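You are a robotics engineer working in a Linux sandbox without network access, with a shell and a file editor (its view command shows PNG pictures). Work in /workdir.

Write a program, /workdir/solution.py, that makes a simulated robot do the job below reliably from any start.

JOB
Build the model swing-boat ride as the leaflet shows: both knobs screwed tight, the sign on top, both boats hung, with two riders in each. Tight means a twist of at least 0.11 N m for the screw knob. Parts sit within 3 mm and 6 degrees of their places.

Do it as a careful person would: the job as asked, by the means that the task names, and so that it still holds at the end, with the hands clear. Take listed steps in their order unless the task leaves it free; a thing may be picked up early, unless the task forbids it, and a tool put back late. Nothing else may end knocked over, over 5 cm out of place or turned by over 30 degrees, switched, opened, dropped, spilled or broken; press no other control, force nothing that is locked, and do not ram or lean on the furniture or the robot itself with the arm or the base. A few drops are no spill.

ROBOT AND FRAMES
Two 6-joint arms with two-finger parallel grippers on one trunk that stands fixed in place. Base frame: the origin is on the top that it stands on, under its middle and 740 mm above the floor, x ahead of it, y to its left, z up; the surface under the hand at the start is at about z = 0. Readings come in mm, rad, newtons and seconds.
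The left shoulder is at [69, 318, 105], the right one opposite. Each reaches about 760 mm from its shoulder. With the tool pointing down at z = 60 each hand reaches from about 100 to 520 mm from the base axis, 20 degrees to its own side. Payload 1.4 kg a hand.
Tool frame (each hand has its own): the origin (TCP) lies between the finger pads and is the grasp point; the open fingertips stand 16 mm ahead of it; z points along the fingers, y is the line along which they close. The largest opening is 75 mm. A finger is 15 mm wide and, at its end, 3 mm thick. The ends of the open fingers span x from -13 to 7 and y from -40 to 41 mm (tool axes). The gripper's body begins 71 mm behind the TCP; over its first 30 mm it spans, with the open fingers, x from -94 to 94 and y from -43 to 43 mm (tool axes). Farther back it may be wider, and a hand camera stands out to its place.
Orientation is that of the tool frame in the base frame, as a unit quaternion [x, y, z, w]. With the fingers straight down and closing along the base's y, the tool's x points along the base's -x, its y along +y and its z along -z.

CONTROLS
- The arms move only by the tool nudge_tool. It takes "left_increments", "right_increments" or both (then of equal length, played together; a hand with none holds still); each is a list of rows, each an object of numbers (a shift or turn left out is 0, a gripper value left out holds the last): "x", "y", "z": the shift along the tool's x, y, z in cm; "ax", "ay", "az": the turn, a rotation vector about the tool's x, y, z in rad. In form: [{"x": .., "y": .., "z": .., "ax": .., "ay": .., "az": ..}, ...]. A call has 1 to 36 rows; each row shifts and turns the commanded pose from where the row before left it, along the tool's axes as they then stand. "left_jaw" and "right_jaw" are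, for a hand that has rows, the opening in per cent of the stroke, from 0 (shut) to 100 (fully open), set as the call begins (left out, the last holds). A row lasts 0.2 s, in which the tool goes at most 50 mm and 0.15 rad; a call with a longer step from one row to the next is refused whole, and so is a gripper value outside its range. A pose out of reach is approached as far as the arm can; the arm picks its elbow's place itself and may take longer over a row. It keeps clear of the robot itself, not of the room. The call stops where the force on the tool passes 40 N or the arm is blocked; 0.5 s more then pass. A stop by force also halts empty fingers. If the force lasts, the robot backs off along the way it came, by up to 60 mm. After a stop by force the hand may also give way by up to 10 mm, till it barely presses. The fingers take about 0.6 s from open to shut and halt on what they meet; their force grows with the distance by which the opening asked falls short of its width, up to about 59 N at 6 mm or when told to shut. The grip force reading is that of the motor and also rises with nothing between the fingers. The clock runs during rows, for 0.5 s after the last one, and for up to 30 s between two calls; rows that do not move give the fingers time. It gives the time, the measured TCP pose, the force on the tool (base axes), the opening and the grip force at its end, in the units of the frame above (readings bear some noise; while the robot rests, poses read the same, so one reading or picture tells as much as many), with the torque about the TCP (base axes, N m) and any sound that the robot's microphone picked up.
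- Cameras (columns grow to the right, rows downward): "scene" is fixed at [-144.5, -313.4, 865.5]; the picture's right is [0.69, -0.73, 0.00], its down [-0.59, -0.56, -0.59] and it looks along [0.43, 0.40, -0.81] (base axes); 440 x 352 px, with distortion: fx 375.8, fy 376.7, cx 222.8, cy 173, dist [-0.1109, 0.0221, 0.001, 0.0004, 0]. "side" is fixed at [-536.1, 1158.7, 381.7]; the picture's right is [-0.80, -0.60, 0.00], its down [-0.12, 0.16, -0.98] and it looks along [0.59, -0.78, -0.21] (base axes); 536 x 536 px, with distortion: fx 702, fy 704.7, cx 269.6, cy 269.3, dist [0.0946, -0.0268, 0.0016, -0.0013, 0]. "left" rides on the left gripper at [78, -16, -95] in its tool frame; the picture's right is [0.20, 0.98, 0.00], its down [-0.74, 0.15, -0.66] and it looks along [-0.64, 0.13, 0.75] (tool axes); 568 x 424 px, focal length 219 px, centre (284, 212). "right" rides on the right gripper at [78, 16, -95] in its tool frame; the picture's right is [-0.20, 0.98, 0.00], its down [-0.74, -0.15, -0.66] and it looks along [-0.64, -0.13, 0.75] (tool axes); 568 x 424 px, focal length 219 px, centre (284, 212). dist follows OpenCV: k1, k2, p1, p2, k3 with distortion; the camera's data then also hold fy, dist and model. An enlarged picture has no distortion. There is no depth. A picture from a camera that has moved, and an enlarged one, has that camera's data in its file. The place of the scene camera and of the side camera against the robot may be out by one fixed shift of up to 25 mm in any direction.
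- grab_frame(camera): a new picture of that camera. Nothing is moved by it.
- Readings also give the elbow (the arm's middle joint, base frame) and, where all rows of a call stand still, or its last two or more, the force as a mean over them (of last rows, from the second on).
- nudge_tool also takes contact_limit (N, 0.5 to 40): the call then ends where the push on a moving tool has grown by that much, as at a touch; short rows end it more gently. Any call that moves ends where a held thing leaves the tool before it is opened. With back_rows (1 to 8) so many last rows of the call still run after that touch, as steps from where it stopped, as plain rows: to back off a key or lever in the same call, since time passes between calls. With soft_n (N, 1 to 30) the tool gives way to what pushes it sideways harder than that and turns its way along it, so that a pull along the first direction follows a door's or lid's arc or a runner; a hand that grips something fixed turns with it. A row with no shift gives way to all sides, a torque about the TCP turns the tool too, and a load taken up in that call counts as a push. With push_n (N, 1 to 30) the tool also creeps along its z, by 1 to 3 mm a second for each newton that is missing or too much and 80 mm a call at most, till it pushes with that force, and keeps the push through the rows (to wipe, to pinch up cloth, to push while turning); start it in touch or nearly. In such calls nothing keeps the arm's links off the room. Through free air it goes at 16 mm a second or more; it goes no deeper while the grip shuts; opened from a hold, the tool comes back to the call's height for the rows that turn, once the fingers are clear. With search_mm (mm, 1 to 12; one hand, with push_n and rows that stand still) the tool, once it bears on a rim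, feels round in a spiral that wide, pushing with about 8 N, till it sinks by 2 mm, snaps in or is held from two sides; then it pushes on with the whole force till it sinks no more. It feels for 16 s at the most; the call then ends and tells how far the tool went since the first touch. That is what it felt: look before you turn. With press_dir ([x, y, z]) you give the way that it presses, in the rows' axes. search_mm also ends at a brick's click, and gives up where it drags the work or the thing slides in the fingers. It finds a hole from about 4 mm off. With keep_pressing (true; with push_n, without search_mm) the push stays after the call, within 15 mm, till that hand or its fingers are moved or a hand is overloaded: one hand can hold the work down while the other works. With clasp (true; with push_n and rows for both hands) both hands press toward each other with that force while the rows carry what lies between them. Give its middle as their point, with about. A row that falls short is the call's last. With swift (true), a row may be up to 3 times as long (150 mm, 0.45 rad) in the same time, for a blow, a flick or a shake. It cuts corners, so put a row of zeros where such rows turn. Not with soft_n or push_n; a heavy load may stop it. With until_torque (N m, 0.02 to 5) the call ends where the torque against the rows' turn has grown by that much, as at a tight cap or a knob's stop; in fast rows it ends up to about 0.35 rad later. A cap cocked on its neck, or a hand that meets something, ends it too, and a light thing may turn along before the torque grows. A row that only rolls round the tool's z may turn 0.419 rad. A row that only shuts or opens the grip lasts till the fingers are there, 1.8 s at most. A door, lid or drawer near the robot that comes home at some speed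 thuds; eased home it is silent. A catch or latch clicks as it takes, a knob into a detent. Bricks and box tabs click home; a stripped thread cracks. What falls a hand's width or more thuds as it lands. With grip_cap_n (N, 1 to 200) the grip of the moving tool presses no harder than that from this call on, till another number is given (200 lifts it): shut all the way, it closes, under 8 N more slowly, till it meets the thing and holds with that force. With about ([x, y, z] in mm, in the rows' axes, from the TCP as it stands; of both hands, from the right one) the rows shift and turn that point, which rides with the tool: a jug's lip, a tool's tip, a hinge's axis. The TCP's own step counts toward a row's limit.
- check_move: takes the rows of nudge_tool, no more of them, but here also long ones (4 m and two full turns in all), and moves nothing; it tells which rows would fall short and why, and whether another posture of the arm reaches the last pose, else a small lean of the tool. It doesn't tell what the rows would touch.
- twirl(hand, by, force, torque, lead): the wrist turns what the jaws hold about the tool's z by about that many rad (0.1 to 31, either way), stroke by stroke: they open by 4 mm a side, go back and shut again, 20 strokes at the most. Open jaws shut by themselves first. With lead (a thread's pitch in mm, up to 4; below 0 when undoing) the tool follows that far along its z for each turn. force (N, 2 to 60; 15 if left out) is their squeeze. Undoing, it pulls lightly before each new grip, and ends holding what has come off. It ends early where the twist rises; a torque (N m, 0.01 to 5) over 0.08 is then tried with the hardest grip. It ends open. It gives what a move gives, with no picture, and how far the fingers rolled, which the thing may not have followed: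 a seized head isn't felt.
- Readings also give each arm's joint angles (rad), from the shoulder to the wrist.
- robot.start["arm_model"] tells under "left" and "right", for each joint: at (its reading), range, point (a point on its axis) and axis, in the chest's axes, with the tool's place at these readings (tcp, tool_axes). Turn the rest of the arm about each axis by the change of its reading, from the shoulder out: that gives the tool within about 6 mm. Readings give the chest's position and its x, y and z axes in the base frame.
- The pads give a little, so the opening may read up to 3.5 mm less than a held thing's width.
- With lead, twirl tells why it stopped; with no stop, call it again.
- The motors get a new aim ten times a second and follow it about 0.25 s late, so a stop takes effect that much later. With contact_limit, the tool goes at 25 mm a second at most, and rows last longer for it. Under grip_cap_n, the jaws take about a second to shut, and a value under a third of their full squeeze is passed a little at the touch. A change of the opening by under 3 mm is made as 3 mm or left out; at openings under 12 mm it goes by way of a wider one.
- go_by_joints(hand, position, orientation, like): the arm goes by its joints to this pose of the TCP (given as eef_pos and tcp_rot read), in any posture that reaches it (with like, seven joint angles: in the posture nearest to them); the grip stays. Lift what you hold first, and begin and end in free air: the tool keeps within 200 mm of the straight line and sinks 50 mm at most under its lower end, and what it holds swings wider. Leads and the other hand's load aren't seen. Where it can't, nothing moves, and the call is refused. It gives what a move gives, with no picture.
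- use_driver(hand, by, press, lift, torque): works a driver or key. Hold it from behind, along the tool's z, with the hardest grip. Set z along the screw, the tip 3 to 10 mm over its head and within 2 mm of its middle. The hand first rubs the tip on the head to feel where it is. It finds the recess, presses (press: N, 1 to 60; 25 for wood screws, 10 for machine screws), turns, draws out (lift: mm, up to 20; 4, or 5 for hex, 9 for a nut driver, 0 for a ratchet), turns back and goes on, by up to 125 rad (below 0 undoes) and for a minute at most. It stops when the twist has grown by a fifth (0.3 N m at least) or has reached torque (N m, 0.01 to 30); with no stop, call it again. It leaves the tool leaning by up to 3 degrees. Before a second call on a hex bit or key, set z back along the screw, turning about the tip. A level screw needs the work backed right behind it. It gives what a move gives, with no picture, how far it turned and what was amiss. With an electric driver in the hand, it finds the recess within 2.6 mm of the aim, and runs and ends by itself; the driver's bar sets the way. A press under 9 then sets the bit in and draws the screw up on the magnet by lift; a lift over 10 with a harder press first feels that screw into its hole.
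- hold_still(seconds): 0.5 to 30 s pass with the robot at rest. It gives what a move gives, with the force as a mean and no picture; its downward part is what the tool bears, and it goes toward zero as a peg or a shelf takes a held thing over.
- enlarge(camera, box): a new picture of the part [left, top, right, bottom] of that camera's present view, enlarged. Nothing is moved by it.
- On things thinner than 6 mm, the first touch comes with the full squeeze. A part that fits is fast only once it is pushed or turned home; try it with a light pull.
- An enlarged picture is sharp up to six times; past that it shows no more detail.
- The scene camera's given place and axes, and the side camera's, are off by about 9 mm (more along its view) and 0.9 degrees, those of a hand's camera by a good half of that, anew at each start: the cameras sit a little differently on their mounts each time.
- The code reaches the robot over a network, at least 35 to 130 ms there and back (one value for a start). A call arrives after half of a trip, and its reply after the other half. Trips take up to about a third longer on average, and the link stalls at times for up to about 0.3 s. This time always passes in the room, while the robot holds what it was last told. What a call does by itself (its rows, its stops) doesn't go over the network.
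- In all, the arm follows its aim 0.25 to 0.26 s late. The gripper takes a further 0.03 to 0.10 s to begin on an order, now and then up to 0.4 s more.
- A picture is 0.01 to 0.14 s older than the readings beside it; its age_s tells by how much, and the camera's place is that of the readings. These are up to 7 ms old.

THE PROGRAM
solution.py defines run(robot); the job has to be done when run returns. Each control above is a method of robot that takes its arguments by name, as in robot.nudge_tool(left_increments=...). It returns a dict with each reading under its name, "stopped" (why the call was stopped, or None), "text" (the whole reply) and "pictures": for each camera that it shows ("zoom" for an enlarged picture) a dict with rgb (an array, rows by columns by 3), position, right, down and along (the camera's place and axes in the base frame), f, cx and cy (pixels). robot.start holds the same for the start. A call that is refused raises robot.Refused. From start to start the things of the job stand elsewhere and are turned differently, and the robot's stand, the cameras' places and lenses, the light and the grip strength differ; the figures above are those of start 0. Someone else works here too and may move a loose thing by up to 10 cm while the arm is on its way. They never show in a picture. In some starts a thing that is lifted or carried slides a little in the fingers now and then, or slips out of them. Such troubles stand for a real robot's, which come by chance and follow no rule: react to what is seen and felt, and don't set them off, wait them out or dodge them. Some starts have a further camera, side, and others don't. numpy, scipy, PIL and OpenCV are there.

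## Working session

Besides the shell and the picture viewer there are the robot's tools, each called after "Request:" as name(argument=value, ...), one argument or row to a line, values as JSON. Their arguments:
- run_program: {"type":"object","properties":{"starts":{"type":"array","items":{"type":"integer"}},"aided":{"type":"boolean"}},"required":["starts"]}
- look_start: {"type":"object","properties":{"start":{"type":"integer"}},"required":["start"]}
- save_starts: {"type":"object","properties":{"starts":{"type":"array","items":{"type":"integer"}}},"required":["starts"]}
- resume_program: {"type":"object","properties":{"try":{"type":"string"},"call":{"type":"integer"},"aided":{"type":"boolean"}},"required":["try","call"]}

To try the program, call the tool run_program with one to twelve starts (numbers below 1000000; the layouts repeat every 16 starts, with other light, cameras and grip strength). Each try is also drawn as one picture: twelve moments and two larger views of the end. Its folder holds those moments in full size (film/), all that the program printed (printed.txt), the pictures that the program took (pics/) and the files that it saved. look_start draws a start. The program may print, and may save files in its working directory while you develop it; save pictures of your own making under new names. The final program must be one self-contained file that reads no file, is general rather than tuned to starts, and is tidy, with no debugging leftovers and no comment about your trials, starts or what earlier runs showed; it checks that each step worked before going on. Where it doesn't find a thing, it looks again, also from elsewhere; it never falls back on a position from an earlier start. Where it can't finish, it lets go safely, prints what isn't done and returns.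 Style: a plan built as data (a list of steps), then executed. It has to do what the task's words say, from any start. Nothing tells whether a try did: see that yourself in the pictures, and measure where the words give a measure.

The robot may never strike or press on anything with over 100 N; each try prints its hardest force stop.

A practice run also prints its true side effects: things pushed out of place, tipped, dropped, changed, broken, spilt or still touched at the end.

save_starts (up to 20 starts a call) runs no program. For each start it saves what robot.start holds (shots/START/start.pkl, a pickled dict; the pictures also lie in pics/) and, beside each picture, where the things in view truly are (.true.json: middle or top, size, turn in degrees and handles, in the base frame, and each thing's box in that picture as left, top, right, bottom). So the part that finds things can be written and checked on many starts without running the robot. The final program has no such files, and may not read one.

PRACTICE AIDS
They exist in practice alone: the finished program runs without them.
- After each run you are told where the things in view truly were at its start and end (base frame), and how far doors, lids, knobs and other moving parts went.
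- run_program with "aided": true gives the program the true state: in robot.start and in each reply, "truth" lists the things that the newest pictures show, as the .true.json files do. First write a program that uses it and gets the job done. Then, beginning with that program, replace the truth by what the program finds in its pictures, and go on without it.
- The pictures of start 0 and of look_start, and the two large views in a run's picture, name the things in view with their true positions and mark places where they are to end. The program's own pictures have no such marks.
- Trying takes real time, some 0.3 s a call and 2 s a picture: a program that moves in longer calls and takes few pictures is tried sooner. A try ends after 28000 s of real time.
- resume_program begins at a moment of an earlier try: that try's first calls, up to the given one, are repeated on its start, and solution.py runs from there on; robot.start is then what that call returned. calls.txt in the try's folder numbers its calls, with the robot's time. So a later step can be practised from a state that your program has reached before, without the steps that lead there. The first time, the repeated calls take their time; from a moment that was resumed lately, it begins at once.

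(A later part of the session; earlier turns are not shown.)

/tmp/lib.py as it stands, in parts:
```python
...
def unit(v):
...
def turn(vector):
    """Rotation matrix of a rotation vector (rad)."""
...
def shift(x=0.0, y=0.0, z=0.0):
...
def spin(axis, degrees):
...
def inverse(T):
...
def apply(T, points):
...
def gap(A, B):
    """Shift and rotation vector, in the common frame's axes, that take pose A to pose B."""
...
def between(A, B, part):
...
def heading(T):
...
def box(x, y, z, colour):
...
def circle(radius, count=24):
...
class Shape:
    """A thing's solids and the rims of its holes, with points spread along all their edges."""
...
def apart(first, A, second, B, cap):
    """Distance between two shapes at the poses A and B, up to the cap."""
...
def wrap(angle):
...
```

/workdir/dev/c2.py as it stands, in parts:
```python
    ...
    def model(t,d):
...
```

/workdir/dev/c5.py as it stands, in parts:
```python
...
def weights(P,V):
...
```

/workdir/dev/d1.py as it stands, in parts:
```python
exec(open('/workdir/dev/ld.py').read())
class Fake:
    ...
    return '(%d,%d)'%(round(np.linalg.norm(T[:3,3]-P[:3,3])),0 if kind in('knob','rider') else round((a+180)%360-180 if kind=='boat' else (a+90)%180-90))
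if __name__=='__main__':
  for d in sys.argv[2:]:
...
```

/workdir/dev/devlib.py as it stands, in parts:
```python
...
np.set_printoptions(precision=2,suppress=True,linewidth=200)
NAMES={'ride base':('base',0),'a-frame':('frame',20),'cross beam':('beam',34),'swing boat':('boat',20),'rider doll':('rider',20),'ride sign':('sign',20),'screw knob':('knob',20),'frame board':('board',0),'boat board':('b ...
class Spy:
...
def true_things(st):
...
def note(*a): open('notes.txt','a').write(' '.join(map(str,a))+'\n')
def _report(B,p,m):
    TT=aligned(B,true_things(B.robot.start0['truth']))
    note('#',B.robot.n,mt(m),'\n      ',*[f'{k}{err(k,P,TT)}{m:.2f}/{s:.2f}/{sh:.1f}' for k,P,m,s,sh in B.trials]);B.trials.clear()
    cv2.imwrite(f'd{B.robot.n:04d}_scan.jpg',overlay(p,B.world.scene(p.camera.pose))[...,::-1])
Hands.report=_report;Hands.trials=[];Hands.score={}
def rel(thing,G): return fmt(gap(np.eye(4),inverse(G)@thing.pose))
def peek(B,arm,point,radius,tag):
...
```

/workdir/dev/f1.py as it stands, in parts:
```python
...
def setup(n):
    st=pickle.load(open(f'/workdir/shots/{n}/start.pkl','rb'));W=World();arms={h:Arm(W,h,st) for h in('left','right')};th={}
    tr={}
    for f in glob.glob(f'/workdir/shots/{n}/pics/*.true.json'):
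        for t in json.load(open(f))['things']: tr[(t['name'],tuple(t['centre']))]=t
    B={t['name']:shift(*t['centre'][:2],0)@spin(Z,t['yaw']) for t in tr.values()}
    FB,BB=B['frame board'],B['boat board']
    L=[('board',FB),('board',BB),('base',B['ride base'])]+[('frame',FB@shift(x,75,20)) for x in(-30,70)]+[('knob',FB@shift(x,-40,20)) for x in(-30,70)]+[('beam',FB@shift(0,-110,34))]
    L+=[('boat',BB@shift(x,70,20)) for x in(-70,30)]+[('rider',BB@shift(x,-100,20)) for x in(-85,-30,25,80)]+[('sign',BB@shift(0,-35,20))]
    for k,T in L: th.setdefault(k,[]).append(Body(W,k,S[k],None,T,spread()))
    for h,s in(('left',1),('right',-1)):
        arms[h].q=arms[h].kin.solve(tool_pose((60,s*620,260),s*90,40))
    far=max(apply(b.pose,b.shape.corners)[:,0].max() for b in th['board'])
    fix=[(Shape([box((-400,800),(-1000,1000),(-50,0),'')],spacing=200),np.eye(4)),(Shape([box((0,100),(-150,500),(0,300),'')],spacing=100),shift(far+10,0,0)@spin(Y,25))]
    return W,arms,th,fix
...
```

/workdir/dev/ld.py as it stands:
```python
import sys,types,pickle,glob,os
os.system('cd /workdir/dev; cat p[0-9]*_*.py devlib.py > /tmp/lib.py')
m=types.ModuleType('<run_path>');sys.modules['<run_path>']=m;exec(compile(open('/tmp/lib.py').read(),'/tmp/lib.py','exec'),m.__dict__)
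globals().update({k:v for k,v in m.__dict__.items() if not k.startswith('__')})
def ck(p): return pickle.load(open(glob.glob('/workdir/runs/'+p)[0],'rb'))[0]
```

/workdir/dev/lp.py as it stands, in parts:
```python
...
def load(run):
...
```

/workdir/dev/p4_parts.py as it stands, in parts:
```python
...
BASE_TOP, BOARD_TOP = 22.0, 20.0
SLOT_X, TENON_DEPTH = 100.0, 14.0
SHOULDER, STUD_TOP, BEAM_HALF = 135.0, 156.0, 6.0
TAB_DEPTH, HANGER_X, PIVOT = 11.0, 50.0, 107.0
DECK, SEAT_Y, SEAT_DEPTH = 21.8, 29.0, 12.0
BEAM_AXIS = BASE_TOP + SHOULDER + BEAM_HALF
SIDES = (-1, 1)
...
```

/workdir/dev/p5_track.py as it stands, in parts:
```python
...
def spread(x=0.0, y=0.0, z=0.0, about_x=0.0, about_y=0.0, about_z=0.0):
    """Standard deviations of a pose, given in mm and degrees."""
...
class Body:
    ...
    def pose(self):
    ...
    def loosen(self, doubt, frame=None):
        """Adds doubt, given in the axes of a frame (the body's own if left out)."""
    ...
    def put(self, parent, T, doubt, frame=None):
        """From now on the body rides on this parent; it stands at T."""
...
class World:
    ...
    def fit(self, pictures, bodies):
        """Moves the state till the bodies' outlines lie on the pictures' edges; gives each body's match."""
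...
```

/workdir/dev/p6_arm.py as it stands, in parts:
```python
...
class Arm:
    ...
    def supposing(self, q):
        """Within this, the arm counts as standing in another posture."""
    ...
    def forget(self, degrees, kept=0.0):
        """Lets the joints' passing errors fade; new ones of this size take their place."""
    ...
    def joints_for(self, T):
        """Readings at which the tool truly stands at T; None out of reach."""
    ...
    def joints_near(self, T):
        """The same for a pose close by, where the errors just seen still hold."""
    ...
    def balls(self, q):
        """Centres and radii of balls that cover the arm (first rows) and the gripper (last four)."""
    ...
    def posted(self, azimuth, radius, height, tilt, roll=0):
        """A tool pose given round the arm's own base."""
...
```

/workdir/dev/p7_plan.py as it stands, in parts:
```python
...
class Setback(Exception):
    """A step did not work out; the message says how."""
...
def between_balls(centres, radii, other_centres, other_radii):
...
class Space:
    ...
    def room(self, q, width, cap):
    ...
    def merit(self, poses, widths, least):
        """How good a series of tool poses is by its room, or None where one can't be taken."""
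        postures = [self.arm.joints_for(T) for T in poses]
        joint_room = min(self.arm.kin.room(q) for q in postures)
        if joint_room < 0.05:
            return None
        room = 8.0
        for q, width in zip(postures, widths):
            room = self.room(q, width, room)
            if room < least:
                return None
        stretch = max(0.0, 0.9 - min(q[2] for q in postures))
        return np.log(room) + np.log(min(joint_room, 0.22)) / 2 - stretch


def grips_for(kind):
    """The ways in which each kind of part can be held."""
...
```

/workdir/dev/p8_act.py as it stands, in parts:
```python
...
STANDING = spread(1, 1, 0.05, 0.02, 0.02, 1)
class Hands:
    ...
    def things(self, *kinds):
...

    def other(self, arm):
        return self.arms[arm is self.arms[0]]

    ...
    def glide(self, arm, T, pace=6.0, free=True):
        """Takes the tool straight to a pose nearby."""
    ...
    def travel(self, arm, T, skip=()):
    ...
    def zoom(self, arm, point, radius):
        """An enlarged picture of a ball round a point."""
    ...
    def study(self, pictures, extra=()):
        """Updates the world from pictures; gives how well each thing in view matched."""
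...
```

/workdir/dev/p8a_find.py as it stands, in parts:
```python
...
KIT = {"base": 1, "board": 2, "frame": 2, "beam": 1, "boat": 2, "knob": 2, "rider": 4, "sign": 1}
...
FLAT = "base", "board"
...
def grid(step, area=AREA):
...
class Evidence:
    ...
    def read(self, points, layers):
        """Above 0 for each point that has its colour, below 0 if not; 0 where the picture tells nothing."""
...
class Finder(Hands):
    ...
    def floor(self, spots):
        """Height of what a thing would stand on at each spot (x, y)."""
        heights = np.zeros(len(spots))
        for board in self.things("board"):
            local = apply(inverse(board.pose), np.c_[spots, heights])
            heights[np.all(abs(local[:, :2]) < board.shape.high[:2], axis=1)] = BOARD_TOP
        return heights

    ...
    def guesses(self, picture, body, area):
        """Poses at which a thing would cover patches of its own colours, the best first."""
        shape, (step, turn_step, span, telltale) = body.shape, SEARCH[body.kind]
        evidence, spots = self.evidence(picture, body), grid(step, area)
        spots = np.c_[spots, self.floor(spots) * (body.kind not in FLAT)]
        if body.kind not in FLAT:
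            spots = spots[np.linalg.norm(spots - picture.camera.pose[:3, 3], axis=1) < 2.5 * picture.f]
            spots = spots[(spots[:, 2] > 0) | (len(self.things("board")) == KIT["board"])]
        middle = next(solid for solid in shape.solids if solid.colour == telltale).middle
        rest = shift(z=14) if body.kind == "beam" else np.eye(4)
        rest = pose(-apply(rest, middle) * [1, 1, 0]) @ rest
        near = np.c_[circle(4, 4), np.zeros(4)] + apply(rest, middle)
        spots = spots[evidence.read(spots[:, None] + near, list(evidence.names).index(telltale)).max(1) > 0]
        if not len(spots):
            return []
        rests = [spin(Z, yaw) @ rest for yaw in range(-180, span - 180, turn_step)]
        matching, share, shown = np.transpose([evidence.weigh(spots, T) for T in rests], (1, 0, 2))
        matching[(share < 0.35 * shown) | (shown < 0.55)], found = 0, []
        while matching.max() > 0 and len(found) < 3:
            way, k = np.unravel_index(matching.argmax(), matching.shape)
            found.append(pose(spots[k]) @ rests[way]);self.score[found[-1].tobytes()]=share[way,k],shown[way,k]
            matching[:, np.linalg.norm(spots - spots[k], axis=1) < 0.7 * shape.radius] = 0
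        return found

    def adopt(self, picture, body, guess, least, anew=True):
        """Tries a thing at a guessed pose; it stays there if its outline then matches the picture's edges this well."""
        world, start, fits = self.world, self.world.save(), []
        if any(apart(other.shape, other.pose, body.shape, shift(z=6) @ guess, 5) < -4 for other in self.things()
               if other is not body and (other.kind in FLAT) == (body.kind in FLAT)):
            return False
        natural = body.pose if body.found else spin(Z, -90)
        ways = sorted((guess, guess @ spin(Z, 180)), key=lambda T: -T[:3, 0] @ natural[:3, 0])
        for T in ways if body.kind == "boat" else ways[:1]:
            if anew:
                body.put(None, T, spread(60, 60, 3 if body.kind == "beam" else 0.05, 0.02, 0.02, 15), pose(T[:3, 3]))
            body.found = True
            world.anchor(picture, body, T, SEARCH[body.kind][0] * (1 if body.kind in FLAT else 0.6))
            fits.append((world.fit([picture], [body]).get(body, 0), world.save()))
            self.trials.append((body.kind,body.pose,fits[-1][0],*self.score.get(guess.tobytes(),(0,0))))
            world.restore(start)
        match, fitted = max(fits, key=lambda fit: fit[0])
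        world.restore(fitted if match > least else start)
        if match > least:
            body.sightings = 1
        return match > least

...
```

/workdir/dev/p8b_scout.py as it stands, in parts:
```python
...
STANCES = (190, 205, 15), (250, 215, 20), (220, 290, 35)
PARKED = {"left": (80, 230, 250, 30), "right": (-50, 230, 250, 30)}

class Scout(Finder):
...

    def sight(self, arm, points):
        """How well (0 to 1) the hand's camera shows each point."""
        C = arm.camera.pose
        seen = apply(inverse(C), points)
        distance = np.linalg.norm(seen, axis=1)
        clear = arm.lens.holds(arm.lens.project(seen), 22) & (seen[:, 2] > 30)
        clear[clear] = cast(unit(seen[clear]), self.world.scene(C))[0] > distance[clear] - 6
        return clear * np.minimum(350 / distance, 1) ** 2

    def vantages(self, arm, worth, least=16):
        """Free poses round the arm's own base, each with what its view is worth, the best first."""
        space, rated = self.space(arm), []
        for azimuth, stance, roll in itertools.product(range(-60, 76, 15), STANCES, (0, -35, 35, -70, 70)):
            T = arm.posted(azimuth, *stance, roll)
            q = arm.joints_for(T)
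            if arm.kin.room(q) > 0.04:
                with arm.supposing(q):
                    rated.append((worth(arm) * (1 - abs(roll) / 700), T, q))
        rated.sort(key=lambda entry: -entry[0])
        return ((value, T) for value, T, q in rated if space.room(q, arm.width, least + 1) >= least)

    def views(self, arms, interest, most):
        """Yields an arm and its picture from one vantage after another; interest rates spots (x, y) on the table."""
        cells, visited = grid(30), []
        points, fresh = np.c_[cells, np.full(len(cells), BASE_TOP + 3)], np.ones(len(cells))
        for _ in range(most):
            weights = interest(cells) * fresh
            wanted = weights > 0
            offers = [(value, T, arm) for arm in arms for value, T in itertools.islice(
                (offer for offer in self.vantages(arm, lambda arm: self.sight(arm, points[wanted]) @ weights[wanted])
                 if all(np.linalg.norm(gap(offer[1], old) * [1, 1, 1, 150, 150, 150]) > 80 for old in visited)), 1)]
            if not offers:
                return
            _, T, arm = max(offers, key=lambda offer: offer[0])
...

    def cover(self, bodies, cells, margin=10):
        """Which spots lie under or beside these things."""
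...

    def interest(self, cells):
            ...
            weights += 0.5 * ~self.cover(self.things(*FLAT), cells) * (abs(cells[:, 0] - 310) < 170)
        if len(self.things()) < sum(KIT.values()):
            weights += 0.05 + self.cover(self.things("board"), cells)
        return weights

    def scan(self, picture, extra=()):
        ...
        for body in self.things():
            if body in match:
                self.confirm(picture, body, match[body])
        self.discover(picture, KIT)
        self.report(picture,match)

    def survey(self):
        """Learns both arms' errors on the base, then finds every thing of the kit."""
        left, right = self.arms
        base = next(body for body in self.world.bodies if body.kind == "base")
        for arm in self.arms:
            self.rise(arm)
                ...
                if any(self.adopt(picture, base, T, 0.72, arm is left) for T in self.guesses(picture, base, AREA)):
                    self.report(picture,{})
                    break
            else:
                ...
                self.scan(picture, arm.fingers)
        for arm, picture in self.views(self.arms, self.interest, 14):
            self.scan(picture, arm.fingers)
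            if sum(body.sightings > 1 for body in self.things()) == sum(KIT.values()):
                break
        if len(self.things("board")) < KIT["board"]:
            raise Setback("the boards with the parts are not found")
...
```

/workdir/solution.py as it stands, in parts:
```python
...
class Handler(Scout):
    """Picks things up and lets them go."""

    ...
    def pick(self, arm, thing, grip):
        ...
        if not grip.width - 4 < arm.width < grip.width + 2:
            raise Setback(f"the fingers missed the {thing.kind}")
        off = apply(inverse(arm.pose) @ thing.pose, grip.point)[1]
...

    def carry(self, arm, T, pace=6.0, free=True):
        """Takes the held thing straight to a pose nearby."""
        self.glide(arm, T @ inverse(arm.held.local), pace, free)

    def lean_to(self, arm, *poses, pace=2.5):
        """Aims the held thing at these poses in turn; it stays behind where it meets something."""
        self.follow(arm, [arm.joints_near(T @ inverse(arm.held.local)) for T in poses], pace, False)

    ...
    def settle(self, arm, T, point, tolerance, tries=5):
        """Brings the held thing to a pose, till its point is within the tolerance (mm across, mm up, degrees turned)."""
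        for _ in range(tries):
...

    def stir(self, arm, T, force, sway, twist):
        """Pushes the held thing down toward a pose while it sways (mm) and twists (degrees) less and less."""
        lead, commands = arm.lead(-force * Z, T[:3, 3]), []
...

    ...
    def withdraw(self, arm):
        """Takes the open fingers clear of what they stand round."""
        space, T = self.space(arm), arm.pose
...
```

```bash
cd /workdir/dev
python3 - <<'E'
def sub(f,a,b):
    s=open(f).read(); assert a in s,(f,a); open(f,'w').write(s.replace(a,b,1))
sub('p7_plan.py','if joint_room < 0.05:','if joint_room < 0.05 * least:')
sub('p8a_find.py','''        for board in self.things("board"):
            local = apply(inverse(board.pose), np.c_[spots, heights])
            heights[np.all(abs(local[:, :2]) < board.shape.high[:2], axis=1)] = BOARD_TOP
''','''        for body in self.things(*FLAT):
            local = apply(inverse(body.pose), np.c_[spots, heights])
            heights[np.all(abs(local[:, :2]) < body.shape.high[:2], axis=1)] = body.shape.high[2]
''')
sub('p8a_find.py',''';self.score[found[-1].tobytes()]=share[way,k],shown[way,k]''','')
sub('p8a_find.py','''            self.trials.append((body.kind,body.pose,fits[-1][0],*self.score.get(guess.tobytes(),(0,0))))
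''','')
sub('p8a_find.py','''        match, fitted = max(fits, key=lambda fit: fit[0])
''','''        match, fitted = fits[-1] if fits[-1][0] > fits[0][0] + 0.1 else fits[0]
''')
s=open('p8b_scout.py').read()
s=s.replace('''def vantages(self, arm, worth, least=16):''','''def vantages(self, arm, worth, stances):''')
s=s.replace('range(-60, 76, 15), STANCES,','range(-60, 76, 15), stances,')
s=s.replace('space.room(q, arm.width, least + 1) >= least)','space.room(q, arm.width, 17) >= 16)')
s=s.replace('''            offers = [(value, T, arm) for arm in arms for value, T in itertools.islice(
                (offer for offer in self.vantages(arm, lambda arm: self.sight(arm, points[wanted]) @ weights[wanted])
''','''            worth = lambda arm: self.sight(arm, points[wanted]) @ weights[wanted]
            offers = [(value, T, arm) for arm in arms for value, T in itertools.islice(
                (offer for offer in self.vantages(arm, worth, STANCES)
''')
s=s.replace('''PARKED =''','''POSTS = (220, 230, 30), (290, 190, 30), (300, 270, 30), (370, 160, 30), (380, 240, 30)
PARKED =''')
s=s.replace('''        self.report(picture,match)
''','').replace('''                    self.report(picture,{})
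''','')
s=s.replace('''            if body in match:
''','''            if body in match and body.parent is None:
''')
s=s.replace('''        if len(self.things()) < sum(KIT.values()):
            weights += 0.05 + self.cover(self.things("board"), cells)
''','''        for body in self.missing():
            last_seen = np.linalg.norm(cells - body.pose[:2, 3], axis=1) < 110
            weights += 0.05 + (last_seen if body.sightings else self.cover(self.things("board"), cells)) / len(self.missing())
''')
s=s.replace('''0.05 + (last_seen if body.sightings else self.cover(self.things("board"), cells)) / len''','''(0.05 + (last_seen if body.sightings else self.cover(self.things("board"), cells))) / len''')
s=s.replace('''        left, right = self.arms
        base = next(body for body in self.world.bodies if body.kind == "base")
''','''        left, right, base = self.left, self.right, self.base
''')
s=s.replace('''        for arm, picture in self.views(self.arms, self.interest, 14):
            self.scan(picture, arm.fingers)
            if sum(body.sightings > 1 for body in self.things()) == sum(KIT.values()):
                break
''','''        self.search(14)
''')
s=s.replace('''    def survey(self):''','''    def search(self, most):
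        """Looks from one place after another, till every thing has been seen twice."""
        for arm, picture in self.views(self.arms, self.interest, most):
            self.scan(picture, arm.fingers)
            if sum(body.sightings > 1 for body in self.things()) == sum(KIT.values()):
                break

    def survey(self):''')
s=s.replace('''    def sight(self''','''    def make_way(self, arm, poses):
        """Parks the other arm if it stands near any of these tool poses."""
        other = self.other(arm)
        if min(between_balls(*arm.balls(arm.joints_near(T)), *other.balls(other.q)) for T in poses) < 45:
            self.park(other)

    def sight(self''')
s=s.replace('''    def cover(self''','''    def post(self, poses, point, radius):
        """Takes the right hand's camera to where it will show the left hand's work at these poses from another side."""
        left, right = self.arms
        postures = [left.joints_near(T) for T in poses]
        centres, radii = (np.concatenate(parts) for parts in zip(*map(left.balls, postures + [left.q])))
        with left.supposing(postures[0]):
            edges = np.vstack([apply(body.pose, body.shape.points) for body in self.things()])
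            edges = edges[np.linalg.norm(edges - point, axis=1) < radius]
            edges, own = edges[::len(edges) // 50 + 1], unit(point - left.camera.pose[:3, 3])

            def worth(arm):
                if between_balls(centres, radii, *arm.balls(arm.q)) < 30:
                    return -1.0
                return self.sight(arm, edges).mean() * np.linalg.norm(np.cross(own, unit(point - arm.camera.pose[:3, 3])))

            present = worth(right)
            best, T = next(self.vantages(right, worth, POSTS), (0, right.posted(*PARKED["right"])))
        if present < 0.8 * best:
            self.travel(right, T)

    def cover(self''')
open('p8b_scout.py','w').write(s)
sub('p8_act.py','''    def other(self, arm):''','''    def missing(self):
        return [body for body in self.world.bodies if not body.found]

    def other(self, arm):''')
E
cat > p9_steps.py <<'E'


# ---------------------------------------------------------------- handling the parts

IN_HAND = spread(0.8, 0.3, 0.8, 0.5, 0.6, 0.5)
CREEP = spread(0.8, 0.12, 0.8, 0.25, 0.7, 0.25)
SLID = spread(2.5, 0.2, 2.5, 0.5, 3.5, 0.5)
TURNS = {"frame": (0, 180), "beam": (0, 180), "sign": (0,), "boat": (0,),
         "knob": range(0, 360, 10), "rider": range(0, 360, 10)}
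HOVER = {"base": 35, "frame": 35, "beam": 30, "sign": 36, "boat": 30, "knob": 32, "rider": 42}
SEEN = 0.35


def upright(T, height):
    return shift(*T[:2, 3], height) @ spin(Z, heading(T))


class Handler(Scout):
    """Picks things up and lets them go."""

    def look(self, arms, point, radius):
        """Looks closely at a spot; a camera that has moved far also takes in its whole view."""
        pictures = [self.view(arm) for arm in arms if np.linalg.norm(gap(arm.viewed, arm.pose) * [1, 1, 1, 200, 200, 200]) > 25]
        return self.study(pictures + [self.zoom(arm, point, radius) for arm in arms])

    def watch(self, point, radius, shaken=0.0, slide=CREEP):
        """Looks with both hands at a spot, after a move in which the held thing may have slid or touched."""
        arm = self.left
        if arm.held:
            arm.held.loosen(slide * (0.5 + 2 * shaken), arm.pose)
        if shaken:
            arm.forget(0.2 * shaken)
            self.base.loosen(STANDING * shaken)
        return self.look(self.arms, point, radius)

    def ends(self, arm, thing, stations):
        """The merit of each grip with which the arm can have the thing at the stations and let go at the first."""
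        space, merits = self.space(arm, [thing], True), {}
        for grip in grips_for(thing.kind):
            merit = space.merit([T @ grip.pose for T in stations], [grip.release] + [grip.width] * (len(stations) - 1), 1.0)
            if merit is not None:
                merits[grip.azimuth, grip.tilt] = merit
        sweeps = collections.Counter(tilt for _, tilt in merits if thing.kind == "knob")
        return {key: merit + 0.3 * min(sweeps[key[1]], 13) for key, merit in merits.items()}

    def choose(self, arm, thing, T, ends):
        """The best grip for taking the thing from the pose T to one of the ends; None if there is none."""
        space, rated = self.space(arm, [thing], True), {}
        for grip in grips_for(thing.kind):
            keys = [((grip.azimuth + turned) % 360, grip.tilt) for turned in TURNS[thing.kind]]
            if any(key in ends for key in keys):
                merit = space.merit([shift(z=up) @ T @ grip.pose for up in (0, HOVER[thing.kind])], [grip.opening] * 2, 1.0)
                if merit is not None:
                    rated[grip] = merit + grip.merit + max(ends[key] for key in keys if key in ends)
        return max(rated, key=rated.get, default=None)

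    def best_turn(self, arm, stations):
        """The turn (degrees) in which the held thing is best brought to the stations."""
        space, rated = self.space(arm, [arm.held], True), {}
        for turned in TURNS[arm.held.kind]:
            poses = [T @ spin(Z, turned) @ inverse(arm.held.local) for T in stations]
            merit = space.merit(poses, [arm.grip.release] + [arm.width] * (len(poses) - 1), 0.4)
            if merit is not None:
                rated[turned] = merit
        if not rated:
            raise Setback(f"the {arm.held.kind} can't be brought to its place as it is held")
        return max(rated, key=rated.get)

    def reach(self, arm, thing, grip):
        """Brings the open fingers round the thing from above, making sure that it is still there."""
        over = lambda height: shift(z=height) @ thing.pose @ grip.pose
        hover, planned = HOVER[thing.kind], thing.pose
        self.make_way(arm, [over(hover), over(0)])
        self.jaw(arm, grip.opening)
        self.travel(arm, over(hover))
        self.scan(self.view(arm))
        if np.linalg.norm(gap(planned, thing.pose) * [1, 1, 1, 60, 60, 60 * (len(TURNS.get(thing.kind, ())) < 3)]) > 18:
            raise Setback(f"the {thing.kind} has been moved")
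        for height, lower in ((hover, hover / 3), (hover / 3, 0), (0, 0)):
            if not thing.found or self.look([arm], apply(thing.pose, grip.point), 40).get(thing, 0) < SEEN:
                thing.found = False
                raise Setback(f"the {thing.kind} is not where it was")
            if np.linalg.norm(gap(arm.pose, over(height))[:3]) > (4 if height else 1.5):
                self.glide(arm, over(height))
            if height:
                self.glide(arm, over(lower))

    def grasp(self, arm, thing, grip):
        self.reach(arm, thing, grip)
        self.jaw(arm, 0)
        if not grip.width - 4 < arm.width < grip.width + 2:
            self.jaw(arm, grip.opening)
            thing.loosen(STANDING * 6)
            raise Setback(f"the fingers missed the {thing.kind}")
        off = apply(inverse(arm.pose) @ thing.pose, grip.point)[1]
        thing.put(arm, arm.pose @ shift(y=-off) @ inverse(arm.pose) @ thing.pose, IN_HAND, arm.pose)
        arm.held, arm.grip = thing, grip

    def pick(self, arm, thing, grip):
        self.grasp(arm, thing, grip)
        self.glide(arm, shift(z=HOVER[thing.kind]) @ arm.pose, 4)
        thing.loosen(SLID * 0.6, arm.pose)
        self.look([arm], apply(thing.pose, thing.shape.middle), thing.shape.radius)

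    def carry(self, arm, T, pace=6.0, free=True):
        """Takes the held thing straight to a pose nearby."""
        self.glide(arm, T @ inverse(arm.held.local), pace, free)

    def lean_to(self, arm, *poses, pace=2.5):
        """Aims the held thing at these poses in turn; it stays behind where it meets something."""
        self.follow(arm, [arm.joints_near(T @ inverse(arm.held.local)) for T in poses], pace, False)

    def settle(self, arm, T, point, tolerance, tries=5):
        """Brings the held thing to a pose, till its point is within the tolerance (mm across, mm up, degrees turned)."""
        for _ in range(tries):
            miss = apply(arm.held.pose, point) - apply(T, point)
            turned = np.degrees(gap(T, arm.held.pose)[5])
            if np.all(abs(np.r_[np.linalg.norm(miss[:2]), miss[2], turned]) < tolerance):
                break
            self.carry(arm, T)

    def stir(self, arm, T, force, sway, twist):
        """Pushes the held thing down toward a pose while it sways (mm) and twists (degrees) less and less."""
        lead, commands = arm.lead(-force * Z, T[:3, 3]), []
        for row in range(30):
            size, phase = min(1, (row + 1) / 3, (29 - row) / 12), 2 * np.pi * row
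            stirred = T @ shift(size * sway * np.sin(phase / 7), size * sway * np.sin(phase / 9.5))
            q = arm.joints_near(stirred @ spin(Z, size * twist * np.sin(phase / 8.2)) @ inverse(arm.held.local))
            commands.append(q + lead * min(1, (row + 2) / 18))
        self.send(arm, commands)

    def let_go(self, arm, parent, T, doubt):
        """Stops pushing and opens the fingers; the thing is then taken to stand at T, on this parent."""
        self.send(arm, [(arm.command + arm.q) / 2, arm.q])
        arm.held.put(parent, T, doubt)
        arm.held = None
        self.jaw(arm, arm.grip.release)

    def withdraw(self, arm):
        """Takes the open fingers clear of what they stand round."""
        space, T = self.space(arm), arm.pose

        def worth(end):
            rooms = [space.room(arm.joints_for(between(T, end, k / 4)), arm.width, 14) for k in range(1, 5)]
            return 3 * min(rooms) + sum(rooms) - 10 * np.linalg.norm(gap(T, end)[3:])

        self.glide(arm, max((shift(z=up) @ T @ shift(z=-back) @ spin(Y, -tilt)
                             for up, back in ((0, 38), (18, 26), (30, 12), (38, 0), (-8, 38)) for tilt in (0, 8, 16, -8)),
                            key=worth))

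    def free_spots(self, thing, arms):
        """Poses at which a thing can stand by itself, those that lie best for these arms first."""
        cells, footprint = grid(20), circle(np.linalg.norm(thing.shape.high[:2]) + 5, 8)
        floors = np.array([self.floor(cells + corner) for corner in footprint])
        outward = [cells - arm.kin.points[0, :2] for arm in arms]
        cost = sum((np.linalg.norm(way, axis=1) - 330) ** 2 for way in outward)
        others = [(body.shape, body.pose) for body in self.things() if body is not thing and body.kind != "board"]
        for k in np.argsort(cost):
            facing = np.degrees(np.arctan2(*outward[0][k, ::-1]))
            T = shift(*cells[k], floors[0, k] - thing.shape.low[2]) @ spin(Z, facing - 70)
            if np.ptp(floors[:, k]) == 0 and all(apart(*other, thing.shape, T, 40) >= 40 for other in others + self.fixtures[1:]):
                yield T

    def stand(self, arm, T):
        """Sets the held thing down at a pose."""
        thing, T = arm.held, T @ spin(Z, self.best_turn(arm, [T, shift(z=25) @ T]))
        self.make_way(arm, [T @ inverse(thing.local)])
        self.travel(arm, shift(z=25) @ T @ inverse(thing.local))
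        thing.loosen(SLID, arm.pose)
        for height in (7, -1.5):
            self.look([arm], T[:3, 3] + 15 * Z, 60)
            self.carry(arm, shift(z=height) @ T, 3, height > 0)
        self.let_go(arm, None, upright(thing.pose, T[2, 3]), STANDING * 2.5)
        self.withdraw(arm)
        self.scan(self.view(arm))

    def relay(self, thing, ends):
        """The right arm stands a thing where the left one can take it from."""
        left, right = self.arms
        for T in itertools.islice(self.free_spots(thing, self.arms), 40):
            if self.choose(left, thing, T, ends):
                grip = self.choose(right, thing, thing.pose, self.ends(right, thing, [T, shift(z=25) @ T]))
                if grip:
                    self.pick(right, thing, grip)
                    return self.stand(right, T)
        raise Setback(f"no hand can take the {thing.kind}")

    def fetch(self, kind, stations):
        """The left hand takes a loose thing of this kind so that it can bring it to the stations."""
        loose = sorted((thing for thing in self.things(kind) if thing.parent is None),
                       key=lambda thing: np.linalg.norm(gap(thing.pose, stations[0])[:3]))
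        if not loose:
            raise Setback(f"no loose {kind} is found")
        ends = self.ends(self.left, loose[0], stations)
        if not ends:
            raise Setback(f"the place of the {kind} is out of reach")
        for relayed in (False, True):
            if relayed:
                self.relay(loose[0], ends)
            for thing in loose:
                grip = self.choose(self.left, thing, thing.pose, ends)
                if grip:
                    return self.pick(self.left, thing, grip)
        raise Setback(f"the left hand can't take the {kind}")
E
cat > p9a_build.py <<'E'


# ---------------------------------------------------------------- fitting the parts

class Fitter(Handler):
    """Each routine begins with the part held over its place and ends with the fingers open round it."""

    def offset(self, thing, place, point=(0, 0, 0)):
        """How far a point of a thing is from where it belongs, in the place's axes."""
        return apply(inverse(place()) @ thing.pose, point) - point

    def best_way(self, arm, ways, poses):
        """The way for which these poses of the held thing leave the hand the most room."""
        space = self.space(arm, [arm.held])

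        def worth(way):
            merit = space.merit([T @ inverse(arm.held.local) for T in poses(way)], [arm.width] * 2, 0.4)
            return -np.inf if merit is None else merit

        return max(ways, key=worth)

    def tuck(self, arm, place, half, depth, tilt, roll):
        """Feeds a tenon into its slot: a tilted corner finds the slot's walls, then the part is set upright."""
        def at(along, across, height, part=1.0, way=None):
            u, w = way or best
            corner = half[0] * u + half[1] * w - depth * Z
            leaning = turn(np.cross(Z, u * tilt + w * roll) * np.radians(part))
            return place() @ pose(corner + along * u + across * w + (depth + height) * Z, leaning) @ shift(*-corner)

        thing, (length, width) = arm.held, half[2]
        best = self.best_way(arm, [(s * length, t * width) for s in SIDES for t in SIDES],
                             lambda way: [at(-5, -3, 4, way=way), at(3, 2.5, -4.5, way=way)])
        corner = half[0] * best[0] + half[1] * best[1] - depth * Z
        sunk = lambda: depth - self.offset(thing, place, corner)[2]
        for dip in (1.8, 2.6, 1.2, 3.4, 2.2, 1.5):
            self.carry(arm, at(-5, -3, 4))
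            self.watch(place()[:3, 3], half[0] + 22, 0.3)
            self.settle(arm, at(-5, -3, 2.5), corner, (1.3, 1.3, 0.6))
            self.lean_to(arm, at(-5, -3, -dip), at(-3, 3.5, -dip - 0.5), at(3, 2.5, -4.5), pace=1.5)
            if sunk() > 1.2:
                self.lean_to(arm, at(3, 0.5, -5, 0), at(2, 0, -9, 0))
                if sunk() < 6.5:
                    self.stir(arm, at(1.5, 0, -9, 0), 0.5, 1.5, 1.8)
            if sunk() > 5.5:
                self.lean_to(arm, place())
                self.stir(arm, place(), 1.5, 1, 1)
                self.watch(place()[:3, 3], half[0] + 22, 1)
                if self.offset(thing, place)[2] < 2.5:
                    return self.let_go(arm, self.base, place(), spread(1, 1, 1.5, 1, 1, 1))
            self.glide(arm, shift(z=max(0.0, sunk()) + 4) @ arm.pose, 3, False)
        raise Setback(f"the {thing.kind} does not go into its slot")

    def fit_frame(self, arm, place, _):
        self.tuck(arm, place, (30, 6, (Y, X)), TENON_DEPTH, 6, 7)

    def fit_sign(self, arm, place, _):
        self.tuck(arm, place, (12, 3, (X, Y)), TAB_DEPTH, 9, 9)

    def fit_beam(self, arm, place, base):
        """Lowers the beam's two holes over the frames' studs."""
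        at = lambda height: place() @ shift(z=height)
        height = lambda: self.offset(arm.held, place)[2]
        for _ in range(6):
            self.carry(arm, at(26))
            self.watch(place()[:3, 3], 110, 0.3)
            self.settle(arm, at(23.5), np.zeros(3), (0.8, 1.2, 0.3))
            self.lean_to(arm, at(16), pace=1.5)
            if height() > 18.3:
                self.stir(arm, at(16), 0, 2, 1)
            if height() < 18.3:
                self.lean_to(arm, at(0))
                self.stir(arm, at(0), 1.5, 1, 0.5)
                self.watch(place()[:3, 3], 110, 1)
                if height() < 2.5:
                    return self.let_go(arm, base, place(), spread(1, 1, 1.5, 1, 1, 1))
            self.glide(arm, shift(z=26 - height()) @ arm.pose, 3, False)
        raise Setback("the beam does not go over the studs")

    def fit_knob(self, arm, place, base):
        """Sets the knob on its stud, where the thread takes it up, and screws it down."""
        at = lambda height: place() @ shift(z=height)
        knob = arm.held
        for _ in range(8):
            self.carry(arm, at(12))
            self.watch(place()[:3, 3] + 10 * Z, 28)
            self.settle(arm, at(11), np.zeros(3), (0.4, 1, 5), 8)
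            self.lean_to(arm, at(8), pace=1)
            self.stir(arm, at(7.5), 2.5, 0.8, 0)
            self.watch(place()[:3, 3] + 10 * Z, 28, 0.2)
            if self.offset(knob, place)[2] < 7.6:
                return self.screw(arm, place)
        raise Setback("the knob does not take the thread")

    def screw(self, arm, place):
        """Turns the held knob stroke by stroke with a light grip, and with a firm one till it resists."""
        knob, hold, height = arm.held, inverse(arm.held.local), self.offset(arm.held, place)[2]
        at = lambda angle, sink=0.0: place() @ shift(z=height - sink) @ spin(Z, angle) @ hold
        arc = lambda first, last, sink=0.0: [arm.joints_near(at(angle, sink))
                                             for angle in np.linspace(first, last, int(abs(last - first) / 13) + 2)[1:]]
        space = self.space(arm, [knob])
        free = lambda angle: all(space.merit([at(angle, sink)], [arm.grip.release], 0.8) is not None for sink in (0, 7))
        high, low = (5 * side * len(list(itertools.takewhile(free, range(5 * side, 95 * side, 5 * side)))) for side in (1, -1))
        low = max(low, high - 130)
        self.let_go(arm, self.base, place() @ shift(z=height), spread(0.5, 0.5, 0.5, 0.3, 0.3))
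        angle, lags, firm_turn = 0, [0, 0], 0
        for _ in range(int(3600 / max(high - low, 40))):
            self.follow(arm, arc(angle, high), 28)
            facing = heading(self.base.pose)
            knob.put(self.base, place() @ shift(z=height), spread(0.4, 0.4, 0.4, 0.3, 0.3))
            self.base.loosen(STANDING * 0.6)
            self.look([arm], place()[:3, 3] + 10 * Z, 28)
            height = self.offset(knob, place)[2]
            if np.linalg.norm(gap(arm.pose, at(high))[:3]) > 1.5:
                self.glide(arm, at(high))
            firm = height < 1.0
            self.jaw(arm, 0, 32 if firm else 15)
            angle = high
            for end in np.arange(high - 8, low - 1, -8) if firm else [low]:
                self.follow(arm, arc(angle, end, 1.5), 25, False)
                lags, angle = lags[-2:] + [np.degrees(gap(at(end), arm.pose)[5])], end
                firm_turn += 8 * firm
                self.trace(height, lags[-1])
                if firm and sorted(lags)[1] > 1.3:
                    break
            self.send(arm, [arm.q])
            self.jaw(arm, arm.grip.release)
            if firm and sorted(lags)[1] > 1.3 or firm_turn > 500:
                return knob.put(self.base, place(), spread(0.5, 0.5, 0.5, 0.3, 0.3))
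        raise Setback("the knob does not go down its thread")

    def fit_boat(self, arm, place, base):
        """Brings the hook in over the bar from behind and lowers it between the collars."""
        for behind, above, pace in ((28, 17, 10), (0, 16, 5)):
            self.carry(arm, place() @ shift(0, behind, above), pace)
            self.watch(apply(place(), PIVOT * Z), 45)
            self.settle(arm, place() @ shift(0, behind, above), PIVOT * Z, (1.5, 2, 2))
        self.hang(arm, place)

    def hang(self, arm, place):
        self.settle(arm, place() @ shift(z=4), PIVOT * Z, (0.7, 1.5, 1.5))
        self.lean_to(arm, place() @ shift(z=-0.7))
        self.watch(apply(place(), PIVOT * Z), 45, 0.3)
        boat = arm.held
        self.let_go(arm, self.base, place() @ shift(self.offset(boat, place, PIVOT * Z)[0]), spread(1, 0.5, 0.5, 0, 0.5, 1))
        self.swung(boat)

    def swung(self, boat, amount=1.0):
        boat.loosen(spread(0.3, 0.1, 0.1, 3, 0.7, 1) * amount, boat.pose @ shift(z=PIVOT))

    def fit_rider(self, arm, place, boat):
        """Slips the tilted rider's low edge into the seat and sets it upright; the hanging boat follows."""
        def at(ahead, height, part=1.0, way=None):
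            u = best if way is None else way
            leaning = turn(np.cross(Z, u) * np.radians(12 * part))
            return place() @ pose(ahead * u + (SEAT_DEPTH + height) * Z, leaning) @ shift(*-8.8 * u)

        rider, seat = arm.held, lambda: apply(place(), SEAT_DEPTH * Z)
        best = self.best_way(arm, [unit(np.r_[way, 0]) for way in circle(1, 12)],
                             lambda way: [at(4, 5, way=way), at(10, -3.5, way=way)])
        for _ in range(8):
            self.carry(arm, at(4.5, 5), 10)
            self.swung(boat)
            self.watch(seat(), 30)
            self.settle(arm, at(4.5, 2.2), 8.8 * best, (0.6, 0.8, 5), 6)
            self.lean_to(arm, at(5, -1), at(10, -3.5), pace=1.5)
            self.lean_to(arm, at(10, -4.5, 0.5), at(9.5, -7, 0), pace=1.5)
            self.swung(boat, 2)
            self.watch(seat(), 30, 0.3)
            off = self.offset(rider, place)
            if off[2] < SEAT_DEPTH - 3.8 and np.linalg.norm(off[:2]) < 3.5:
                self.let_go(arm, boat, place(), spread(0.7, 0.7, 3, 1.5, 1.5))
                return self.swung(boat, 2)
            self.glide(arm, shift(z=SEAT_DEPTH - off[2] + 5) @ arm.pose, 3, False)
        raise Setback("the rider does not go into its seat")
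E
cat > p9b_run.py <<'E'


# ---------------------------------------------------------------- the plan

# Kind: the shifts from its place that the part passes (the last is where it is brought first),
# and the height over its origin and the radius of the spot where it meets the model.
Way = collections.namedtuple("Way", "stations height radius")
WAYS = {
    "frame": Way([(0, 0, 0), (0, 0, 30)], 0, 52),
    "beam": Way([(0, 0, 0), (0, 0, 33)], 0, 115),
    "knob": Way([(0, 0, 0), (0, 0, 22)], 5, 30),
    "sign": Way([(0, 0, 0), (0, 0, 23)], 5, 40),
    "boat": Way([(0, 0, 0), (0, 0, 17), (0, 35, 17), (0, 70, 17)], PIVOT, 45),
    "rider": Way([(0, 0, SEAT_DEPTH - 6), (0, 0, SEAT_DEPTH + 15)], SEAT_DEPTH, 30),
}
Step = collections.namedtuple("Step", "action name kind place on", defaults=(None, None, "base"))
BOATS = {"right boat": shift(HANGER_X, 0, BEAM_AXIS - PIVOT), "left boat": shift(-HANGER_X, 0, BEAM_AXIS - PIVOT)}
PLAN = [
    Step("face", "base"),
    Step("mount", "right A-frame", "frame", shift(SLOT_X, 0, BASE_TOP)),
    Step("mount", "left A-frame", "frame", shift(-SLOT_X, 0, BASE_TOP)),
    Step("mount", "cross beam", "beam", shift(z=BEAM_AXIS)),
    Step("mount", "right knob", "knob", shift(SLOT_X, 0, BEAM_AXIS + BEAM_HALF)),
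    Step("mount", "left knob", "knob", shift(-SLOT_X, 0, BEAM_AXIS + BEAM_HALF)),
    Step("mount", "sign", "sign", shift(z=BEAM_AXIS + BEAM_HALF)),
    *(Step("mount", boat, "boat", place) for boat, place in BOATS.items()),
    *(Step("mount", f"{seat} rider of the {boat}", "rider", shift(0, side * SEAT_Y, DECK - SEAT_DEPTH), boat)
      for boat in BOATS for seat, side in (("far", 1), ("near", -1))),
    *(Step("centre", boat, "boat", place) for boat, place in BOATS.items()),
]
ATTEMPTS = 5


class Builder(Fitter):
    """Carries out the plan's steps."""

    def __init__(self, robot):
        super().__init__(robot)
        self.fitted = {"base": self.base}

    def awkwardness(self, T):
        """How ill a pose of the base suits the left arm, which needs it at half its reach and turned aslant."""
        out = T[:2, 3] - self.left.kin.points[0, :2]
        aslant = np.degrees(wrap(np.radians(heading(T) + 90) - np.arctan2(out[1], out[0])))
        return ((np.linalg.norm(out) - 295) / 50) ** 2 + ((aslant - 55) / 8) ** 2

    def face(self, _):
        """Slides the base round on the table till the left hand can get at every place on it."""
        arm, base = self.left, self.base
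        for _ in range(3):
            start = base.pose
            cost = lambda T: self.awkwardness(T) + np.linalg.norm(gap(start, T) * [1, 1, 0, 0, 0, 40]) / 70
            others = [(body.shape, body.pose) for body in self.things() if body is not base] + self.fixtures[1:]
            clearance = lambda T: min(apart(*other, base.shape, T, 20) for other in others)
            least = min(5.0, clearance(start))
            goals = sorted((shift(*spot, 0) @ start @ spin(Z, turned)
                            for spot in grid(8, [(-96, 97)] * 2) for turned in range(-60, 101, 4)), key=cost)
            for goal in itertools.takewhile(lambda T: cost(T) < cost(start) - 0.5, goals):
                if clearance(goal) > 12 and all(clearance(between(start, goal, k / 5)) >= least for k in range(1, 5)):
                    grip = self.base_grip(start, goal)
                    if grip:
                        self.drag(grip, goal)
                        break
            else:
                return

    def base_grip(self, start, goal):
        space, rated = self.space(self.left, [self.base], True), {}
        for grip in grips_for("base"):
            poses = [shift(z=HOVER["base"]) @ start] + [between(start, goal, k / 3) for k in range(4)]
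            merit = space.merit([T @ grip.pose for T in poses], [grip.opening] * 5, 1.0)
            if merit is not None:
                rated[grip] = merit + grip.merit
        return max(rated, key=rated.get, default=None)

    def drag(self, grip, goal):
        arm, base = self.left, self.base
        self.make_way(arm, [goal @ grip.pose])
        self.grasp(arm, base, grip)
        self.lean_to(arm, *(shift(z=1) @ between(base.pose, goal, k / 8) for k in range(1, 9)), pace=10)
        self.let_go(arm, None, upright(base.pose, 0), spread(4, 4, 0.05, 0.02, 0.02, 4))
        arm.forget(0.3)
        self.look([arm], apply(base.pose, grip.point), 40)
        self.glide(arm, shift(z=HOVER["base"]) @ base.pose @ grip.pose)
        base.loosen(STANDING * 2)
        self.scan(self.view(arm))

    def mount(self, step):
        """Fetches a part, fits it, and sees that it sits in its place."""
        arm, parent, way = self.left, self.fitted[step.on], WAYS[step.kind]
        stations = lambda: [parent.pose @ step.place @ shift(*offset) for offset in way.stations]
        spot = lambda: apply(parent.pose @ step.place, way.height * Z)
        if not arm.held:
            self.fetch(step.kind, stations())
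        thing, turned = arm.held, spin(Z, self.best_turn(arm, stations()))
        place = lambda: parent.pose @ step.place @ turned
        tool = lambda: [T @ turned @ inverse(thing.local) for T in stations()]
        self.post(tool(), spot(), way.radius)
        self.travel(arm, tool()[-1])
        planned = place()
        thing.loosen(SLID, arm.pose)
        if parent.kind == "boat":
            self.swung(parent)
        self.scan(self.view(arm))
        if not self.base.found or np.linalg.norm(gap(planned, place())[:3]) > 15:
            raise Setback("the base has been moved")
        self.watch(spot(), way.radius + 15, slide=SLID)
        getattr(self, "fit_" + step.kind)(arm, place, parent)
        self.withdraw(arm)
        self.accept(thing, place, way)
        self.fitted[step.name] = thing

    def accept(self, thing, place, way):
        """Looks at a part that has been let go; unless it sits right, it counts as loose again."""
        point = way.height * Z
        match = self.watch(apply(place(), point), way.radius + 25, 0.3).get(thing, 0)
        off = self.offset(thing, place, point)
        if match < SEEN or np.linalg.norm(off * [thing.kind != "boat", 1, 1]) > 2.8:
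            thing.put(None, thing.pose, spread(1, 1, 1, 1, 1, 1))
            thing.found = match >= SEEN
            raise Setback(f"the {thing.kind} does not sit in its place")
        if thing.kind != "boat":
            thing.put(thing.parent, place(), spread(0.3, 0.3, 0.15, 0.2, 0.2, 0.3))

    def centre(self, step):
        """Sees that a boat hangs midway between its collars, and sets it there if not."""

    def recover(self):
        """Gets both hands into a known state after a setback."""

    def execute(self, plan):
        """Gives the steps that are not done."""
        for index, step in enumerate(plan):
            for _ in range(ATTEMPTS):
                try:
                    if self.missing() and not self.left.held:
                        self.search(8)
                    getattr(self, step.action)(step)
                    break
                except Setback as setback:
                    print(f"{step.name}: {setback}")
                    self.recover()
            else:
                return plan[index:]
        return []
E
cat > dry.py <<'E'
# offline dry run: perfect perception, no physics
exec(open('/workdir/dev/ld.py').read())
import json,time
def layout(n):
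    tr={}
    for f in glob.glob(f'/workdir/shots/{n}/pics/*.true.json'):
        for t in json.load(open(f))['things']: tr[t['name']]=t
    return true_things(list(tr.values()))
class R:
    def __init__(s,n): s.start=pickle.load(open(f'/workdir/shots/{n}/start.pkl','rb'))
class Dry(Builder):
    def __init__(s,n,jit=None):
        super().__init__(R(n));s.log=[];s.calls=0
        L=layout(n)
        for k,T in L:
            b=next(b for b in s.missing() if b.kind==k);b.found=True;b.sightings=2;b.put(None,T,spread())
        for a in s.arms: a.q=a.command=a.aim=a.joints_for(a.posted(*PARKED[a.name]))
        far=max(apply(b.pose,b.shape.corners)[:,0].max() for b in s.things('board'))
        s.fixtures.append((Shape([box((0,100),(-250,600),(0,300),'')],spacing=100),shift(far+10)@spin(Y,25)))
    def follow(s,arm,postures,pace=30,free=True):
        s.calls+=1
        for q in postures:
            if arm.kin.room(q)<0.01: s.log.append(f'!limit{np.argmin(np.minimum(q-arm.kin.low,arm.kin.high-q))+1}')
        arm.q=arm.command=arm.aim=postures[-1]
    def send(s,*a,**k): s.calls+=1
    def jaw(s,arm,o,cap=0):
        s.calls+=1;arm.width=o if o else s.want
        for f,sd in zip(arm.fingers,SIDES): f.local=shift(y=sd*arm.width/2)
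    def grasp(s,arm,thing,grip):
        s.want=grip.width-1;s.log.append(f'{arm.name[0].upper()}{thing.kind[:3]}/t{grip.tilt}');super().grasp(arm,thing,grip)
    def park(s,arm): s.log.append('park'+arm.name[0]);super().park(arm)
    def view(s,arm): s.calls+=1
    def scan(s,*a): pass
    def look(s,*a): s.calls+=2;return {b:1 for b in s.things()}
    def stir(s,*a): pass
    def trace(s,*a): pass
    def post(s,poses,point,r):
        q=s.right.q;super().post(poses,point,r)
        with s.left.supposing(s.left.joints_near(poses[0])):
            e=np.vstack([apply(b.pose,b.shape.points) for b in s.things()]);e=e[np.linalg.norm(e-point,axis=1)<r][::5]
            s.log.append(('*' if s.right.q is not q else '')+'o%.1f'%(s.sight(s.right,e).mean()))
    def screw(s,arm,place):
        hold=inverse(arm.held.local);sp=s.space(arm,[arm.held])
        free=lambda a:all(sp.merit([place()@shift(z=z)@spin(Z,a)@hold],[38],.8) is not None for z in(0,7))
        s.log.append('sw%d'%sum(5*len(list(itertools.takewhile(free,range(5*sd,95*sd,5*sd)))) for sd in(1,-1)))
        s.carry(arm,place());s.let_go(arm,s.base,place(),spread())
    def fit_knob(s,arm,place,b): s.carry(arm,place()@shift(z=12));s.screw(arm,place)
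def rphi(B):
    o=B.base.pose[:2,3]-B.left.kin.points[0,:2];return round(np.linalg.norm(o)),round(heading(B.base.pose)+90-np.degrees(np.arctan2(o[1],o[0])))
if __name__=='__main__':
  for n in map(int,sys.argv[1:]):
    t0=time.time();B=Dry(n);P=B.base.pose;a=rphi(B)
    for st in PLAN:
        try: getattr(B,st.action)(st)
        except Setback as e: B.log.append(f'FAIL {st.name}: {e}');break
        B.log.append('|')
    g=gap(P,B.base.pose);print(n,a,rphi(B),'moved',round(np.linalg.norm(g[:3])),round(np.degrees(g[5])),' '.join(B.log),B.calls,round(time.time()-t0),flush=True)
E
python3 - <<'E'
s=open('/workdir/dev/devlib.py').read()
s=s[:s.index('def _report')]+s[s.index('def rel(thing'):]
open('/workdir/dev/devlib.py','w').write(s)
E
export OMP_NUM_THREADS=1; (timeout 500 python3 dry.py 0 1 & timeout 500 python3 dry.py 2 13; wait) 2>&1 | tail -30
```

```text
Traceback (most recent call last):
  File "/workdir/dev/dry.py", line 2, in <module>
    exec(open('/workdir/dev/ld.py').read())
    ~~~~^^^^^^^^^^^^^^^^^^^^^^^^^^^^^^^^^^^
  File "<string>", line 3, in <module>
SyntaxError: source code string cannot contain null bytes
0 (305, 35) (305, 55) moved 0 20 Lbas/t0 | Lfra/t30 *o0.5 | Lfra/t25 *o0.5 | Lbea/t20 *o0.5 | Lkno/t40 *o0.4 sw130 | Lkno/t25 *o0.3 sw120 | Lsig/t25 parkr *o0.4 | Lboa/t50 *o0.2 | Lboa/t65 parkr *o0.1 | Lrid/t-5 *o0.3 | Lrid/t-5 parkr *o0.2 | Lrid/t-5 parkr *o0.1 | Lrid/t-25 parkr *o0.2 | | | 457 31
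1 (216, 17) (225, 55) moved 11 36 Lbas/t0 | Lfra/t30 *o0.6 | FAIL left A-frame: the place of the frame is out of reach 57 7
```

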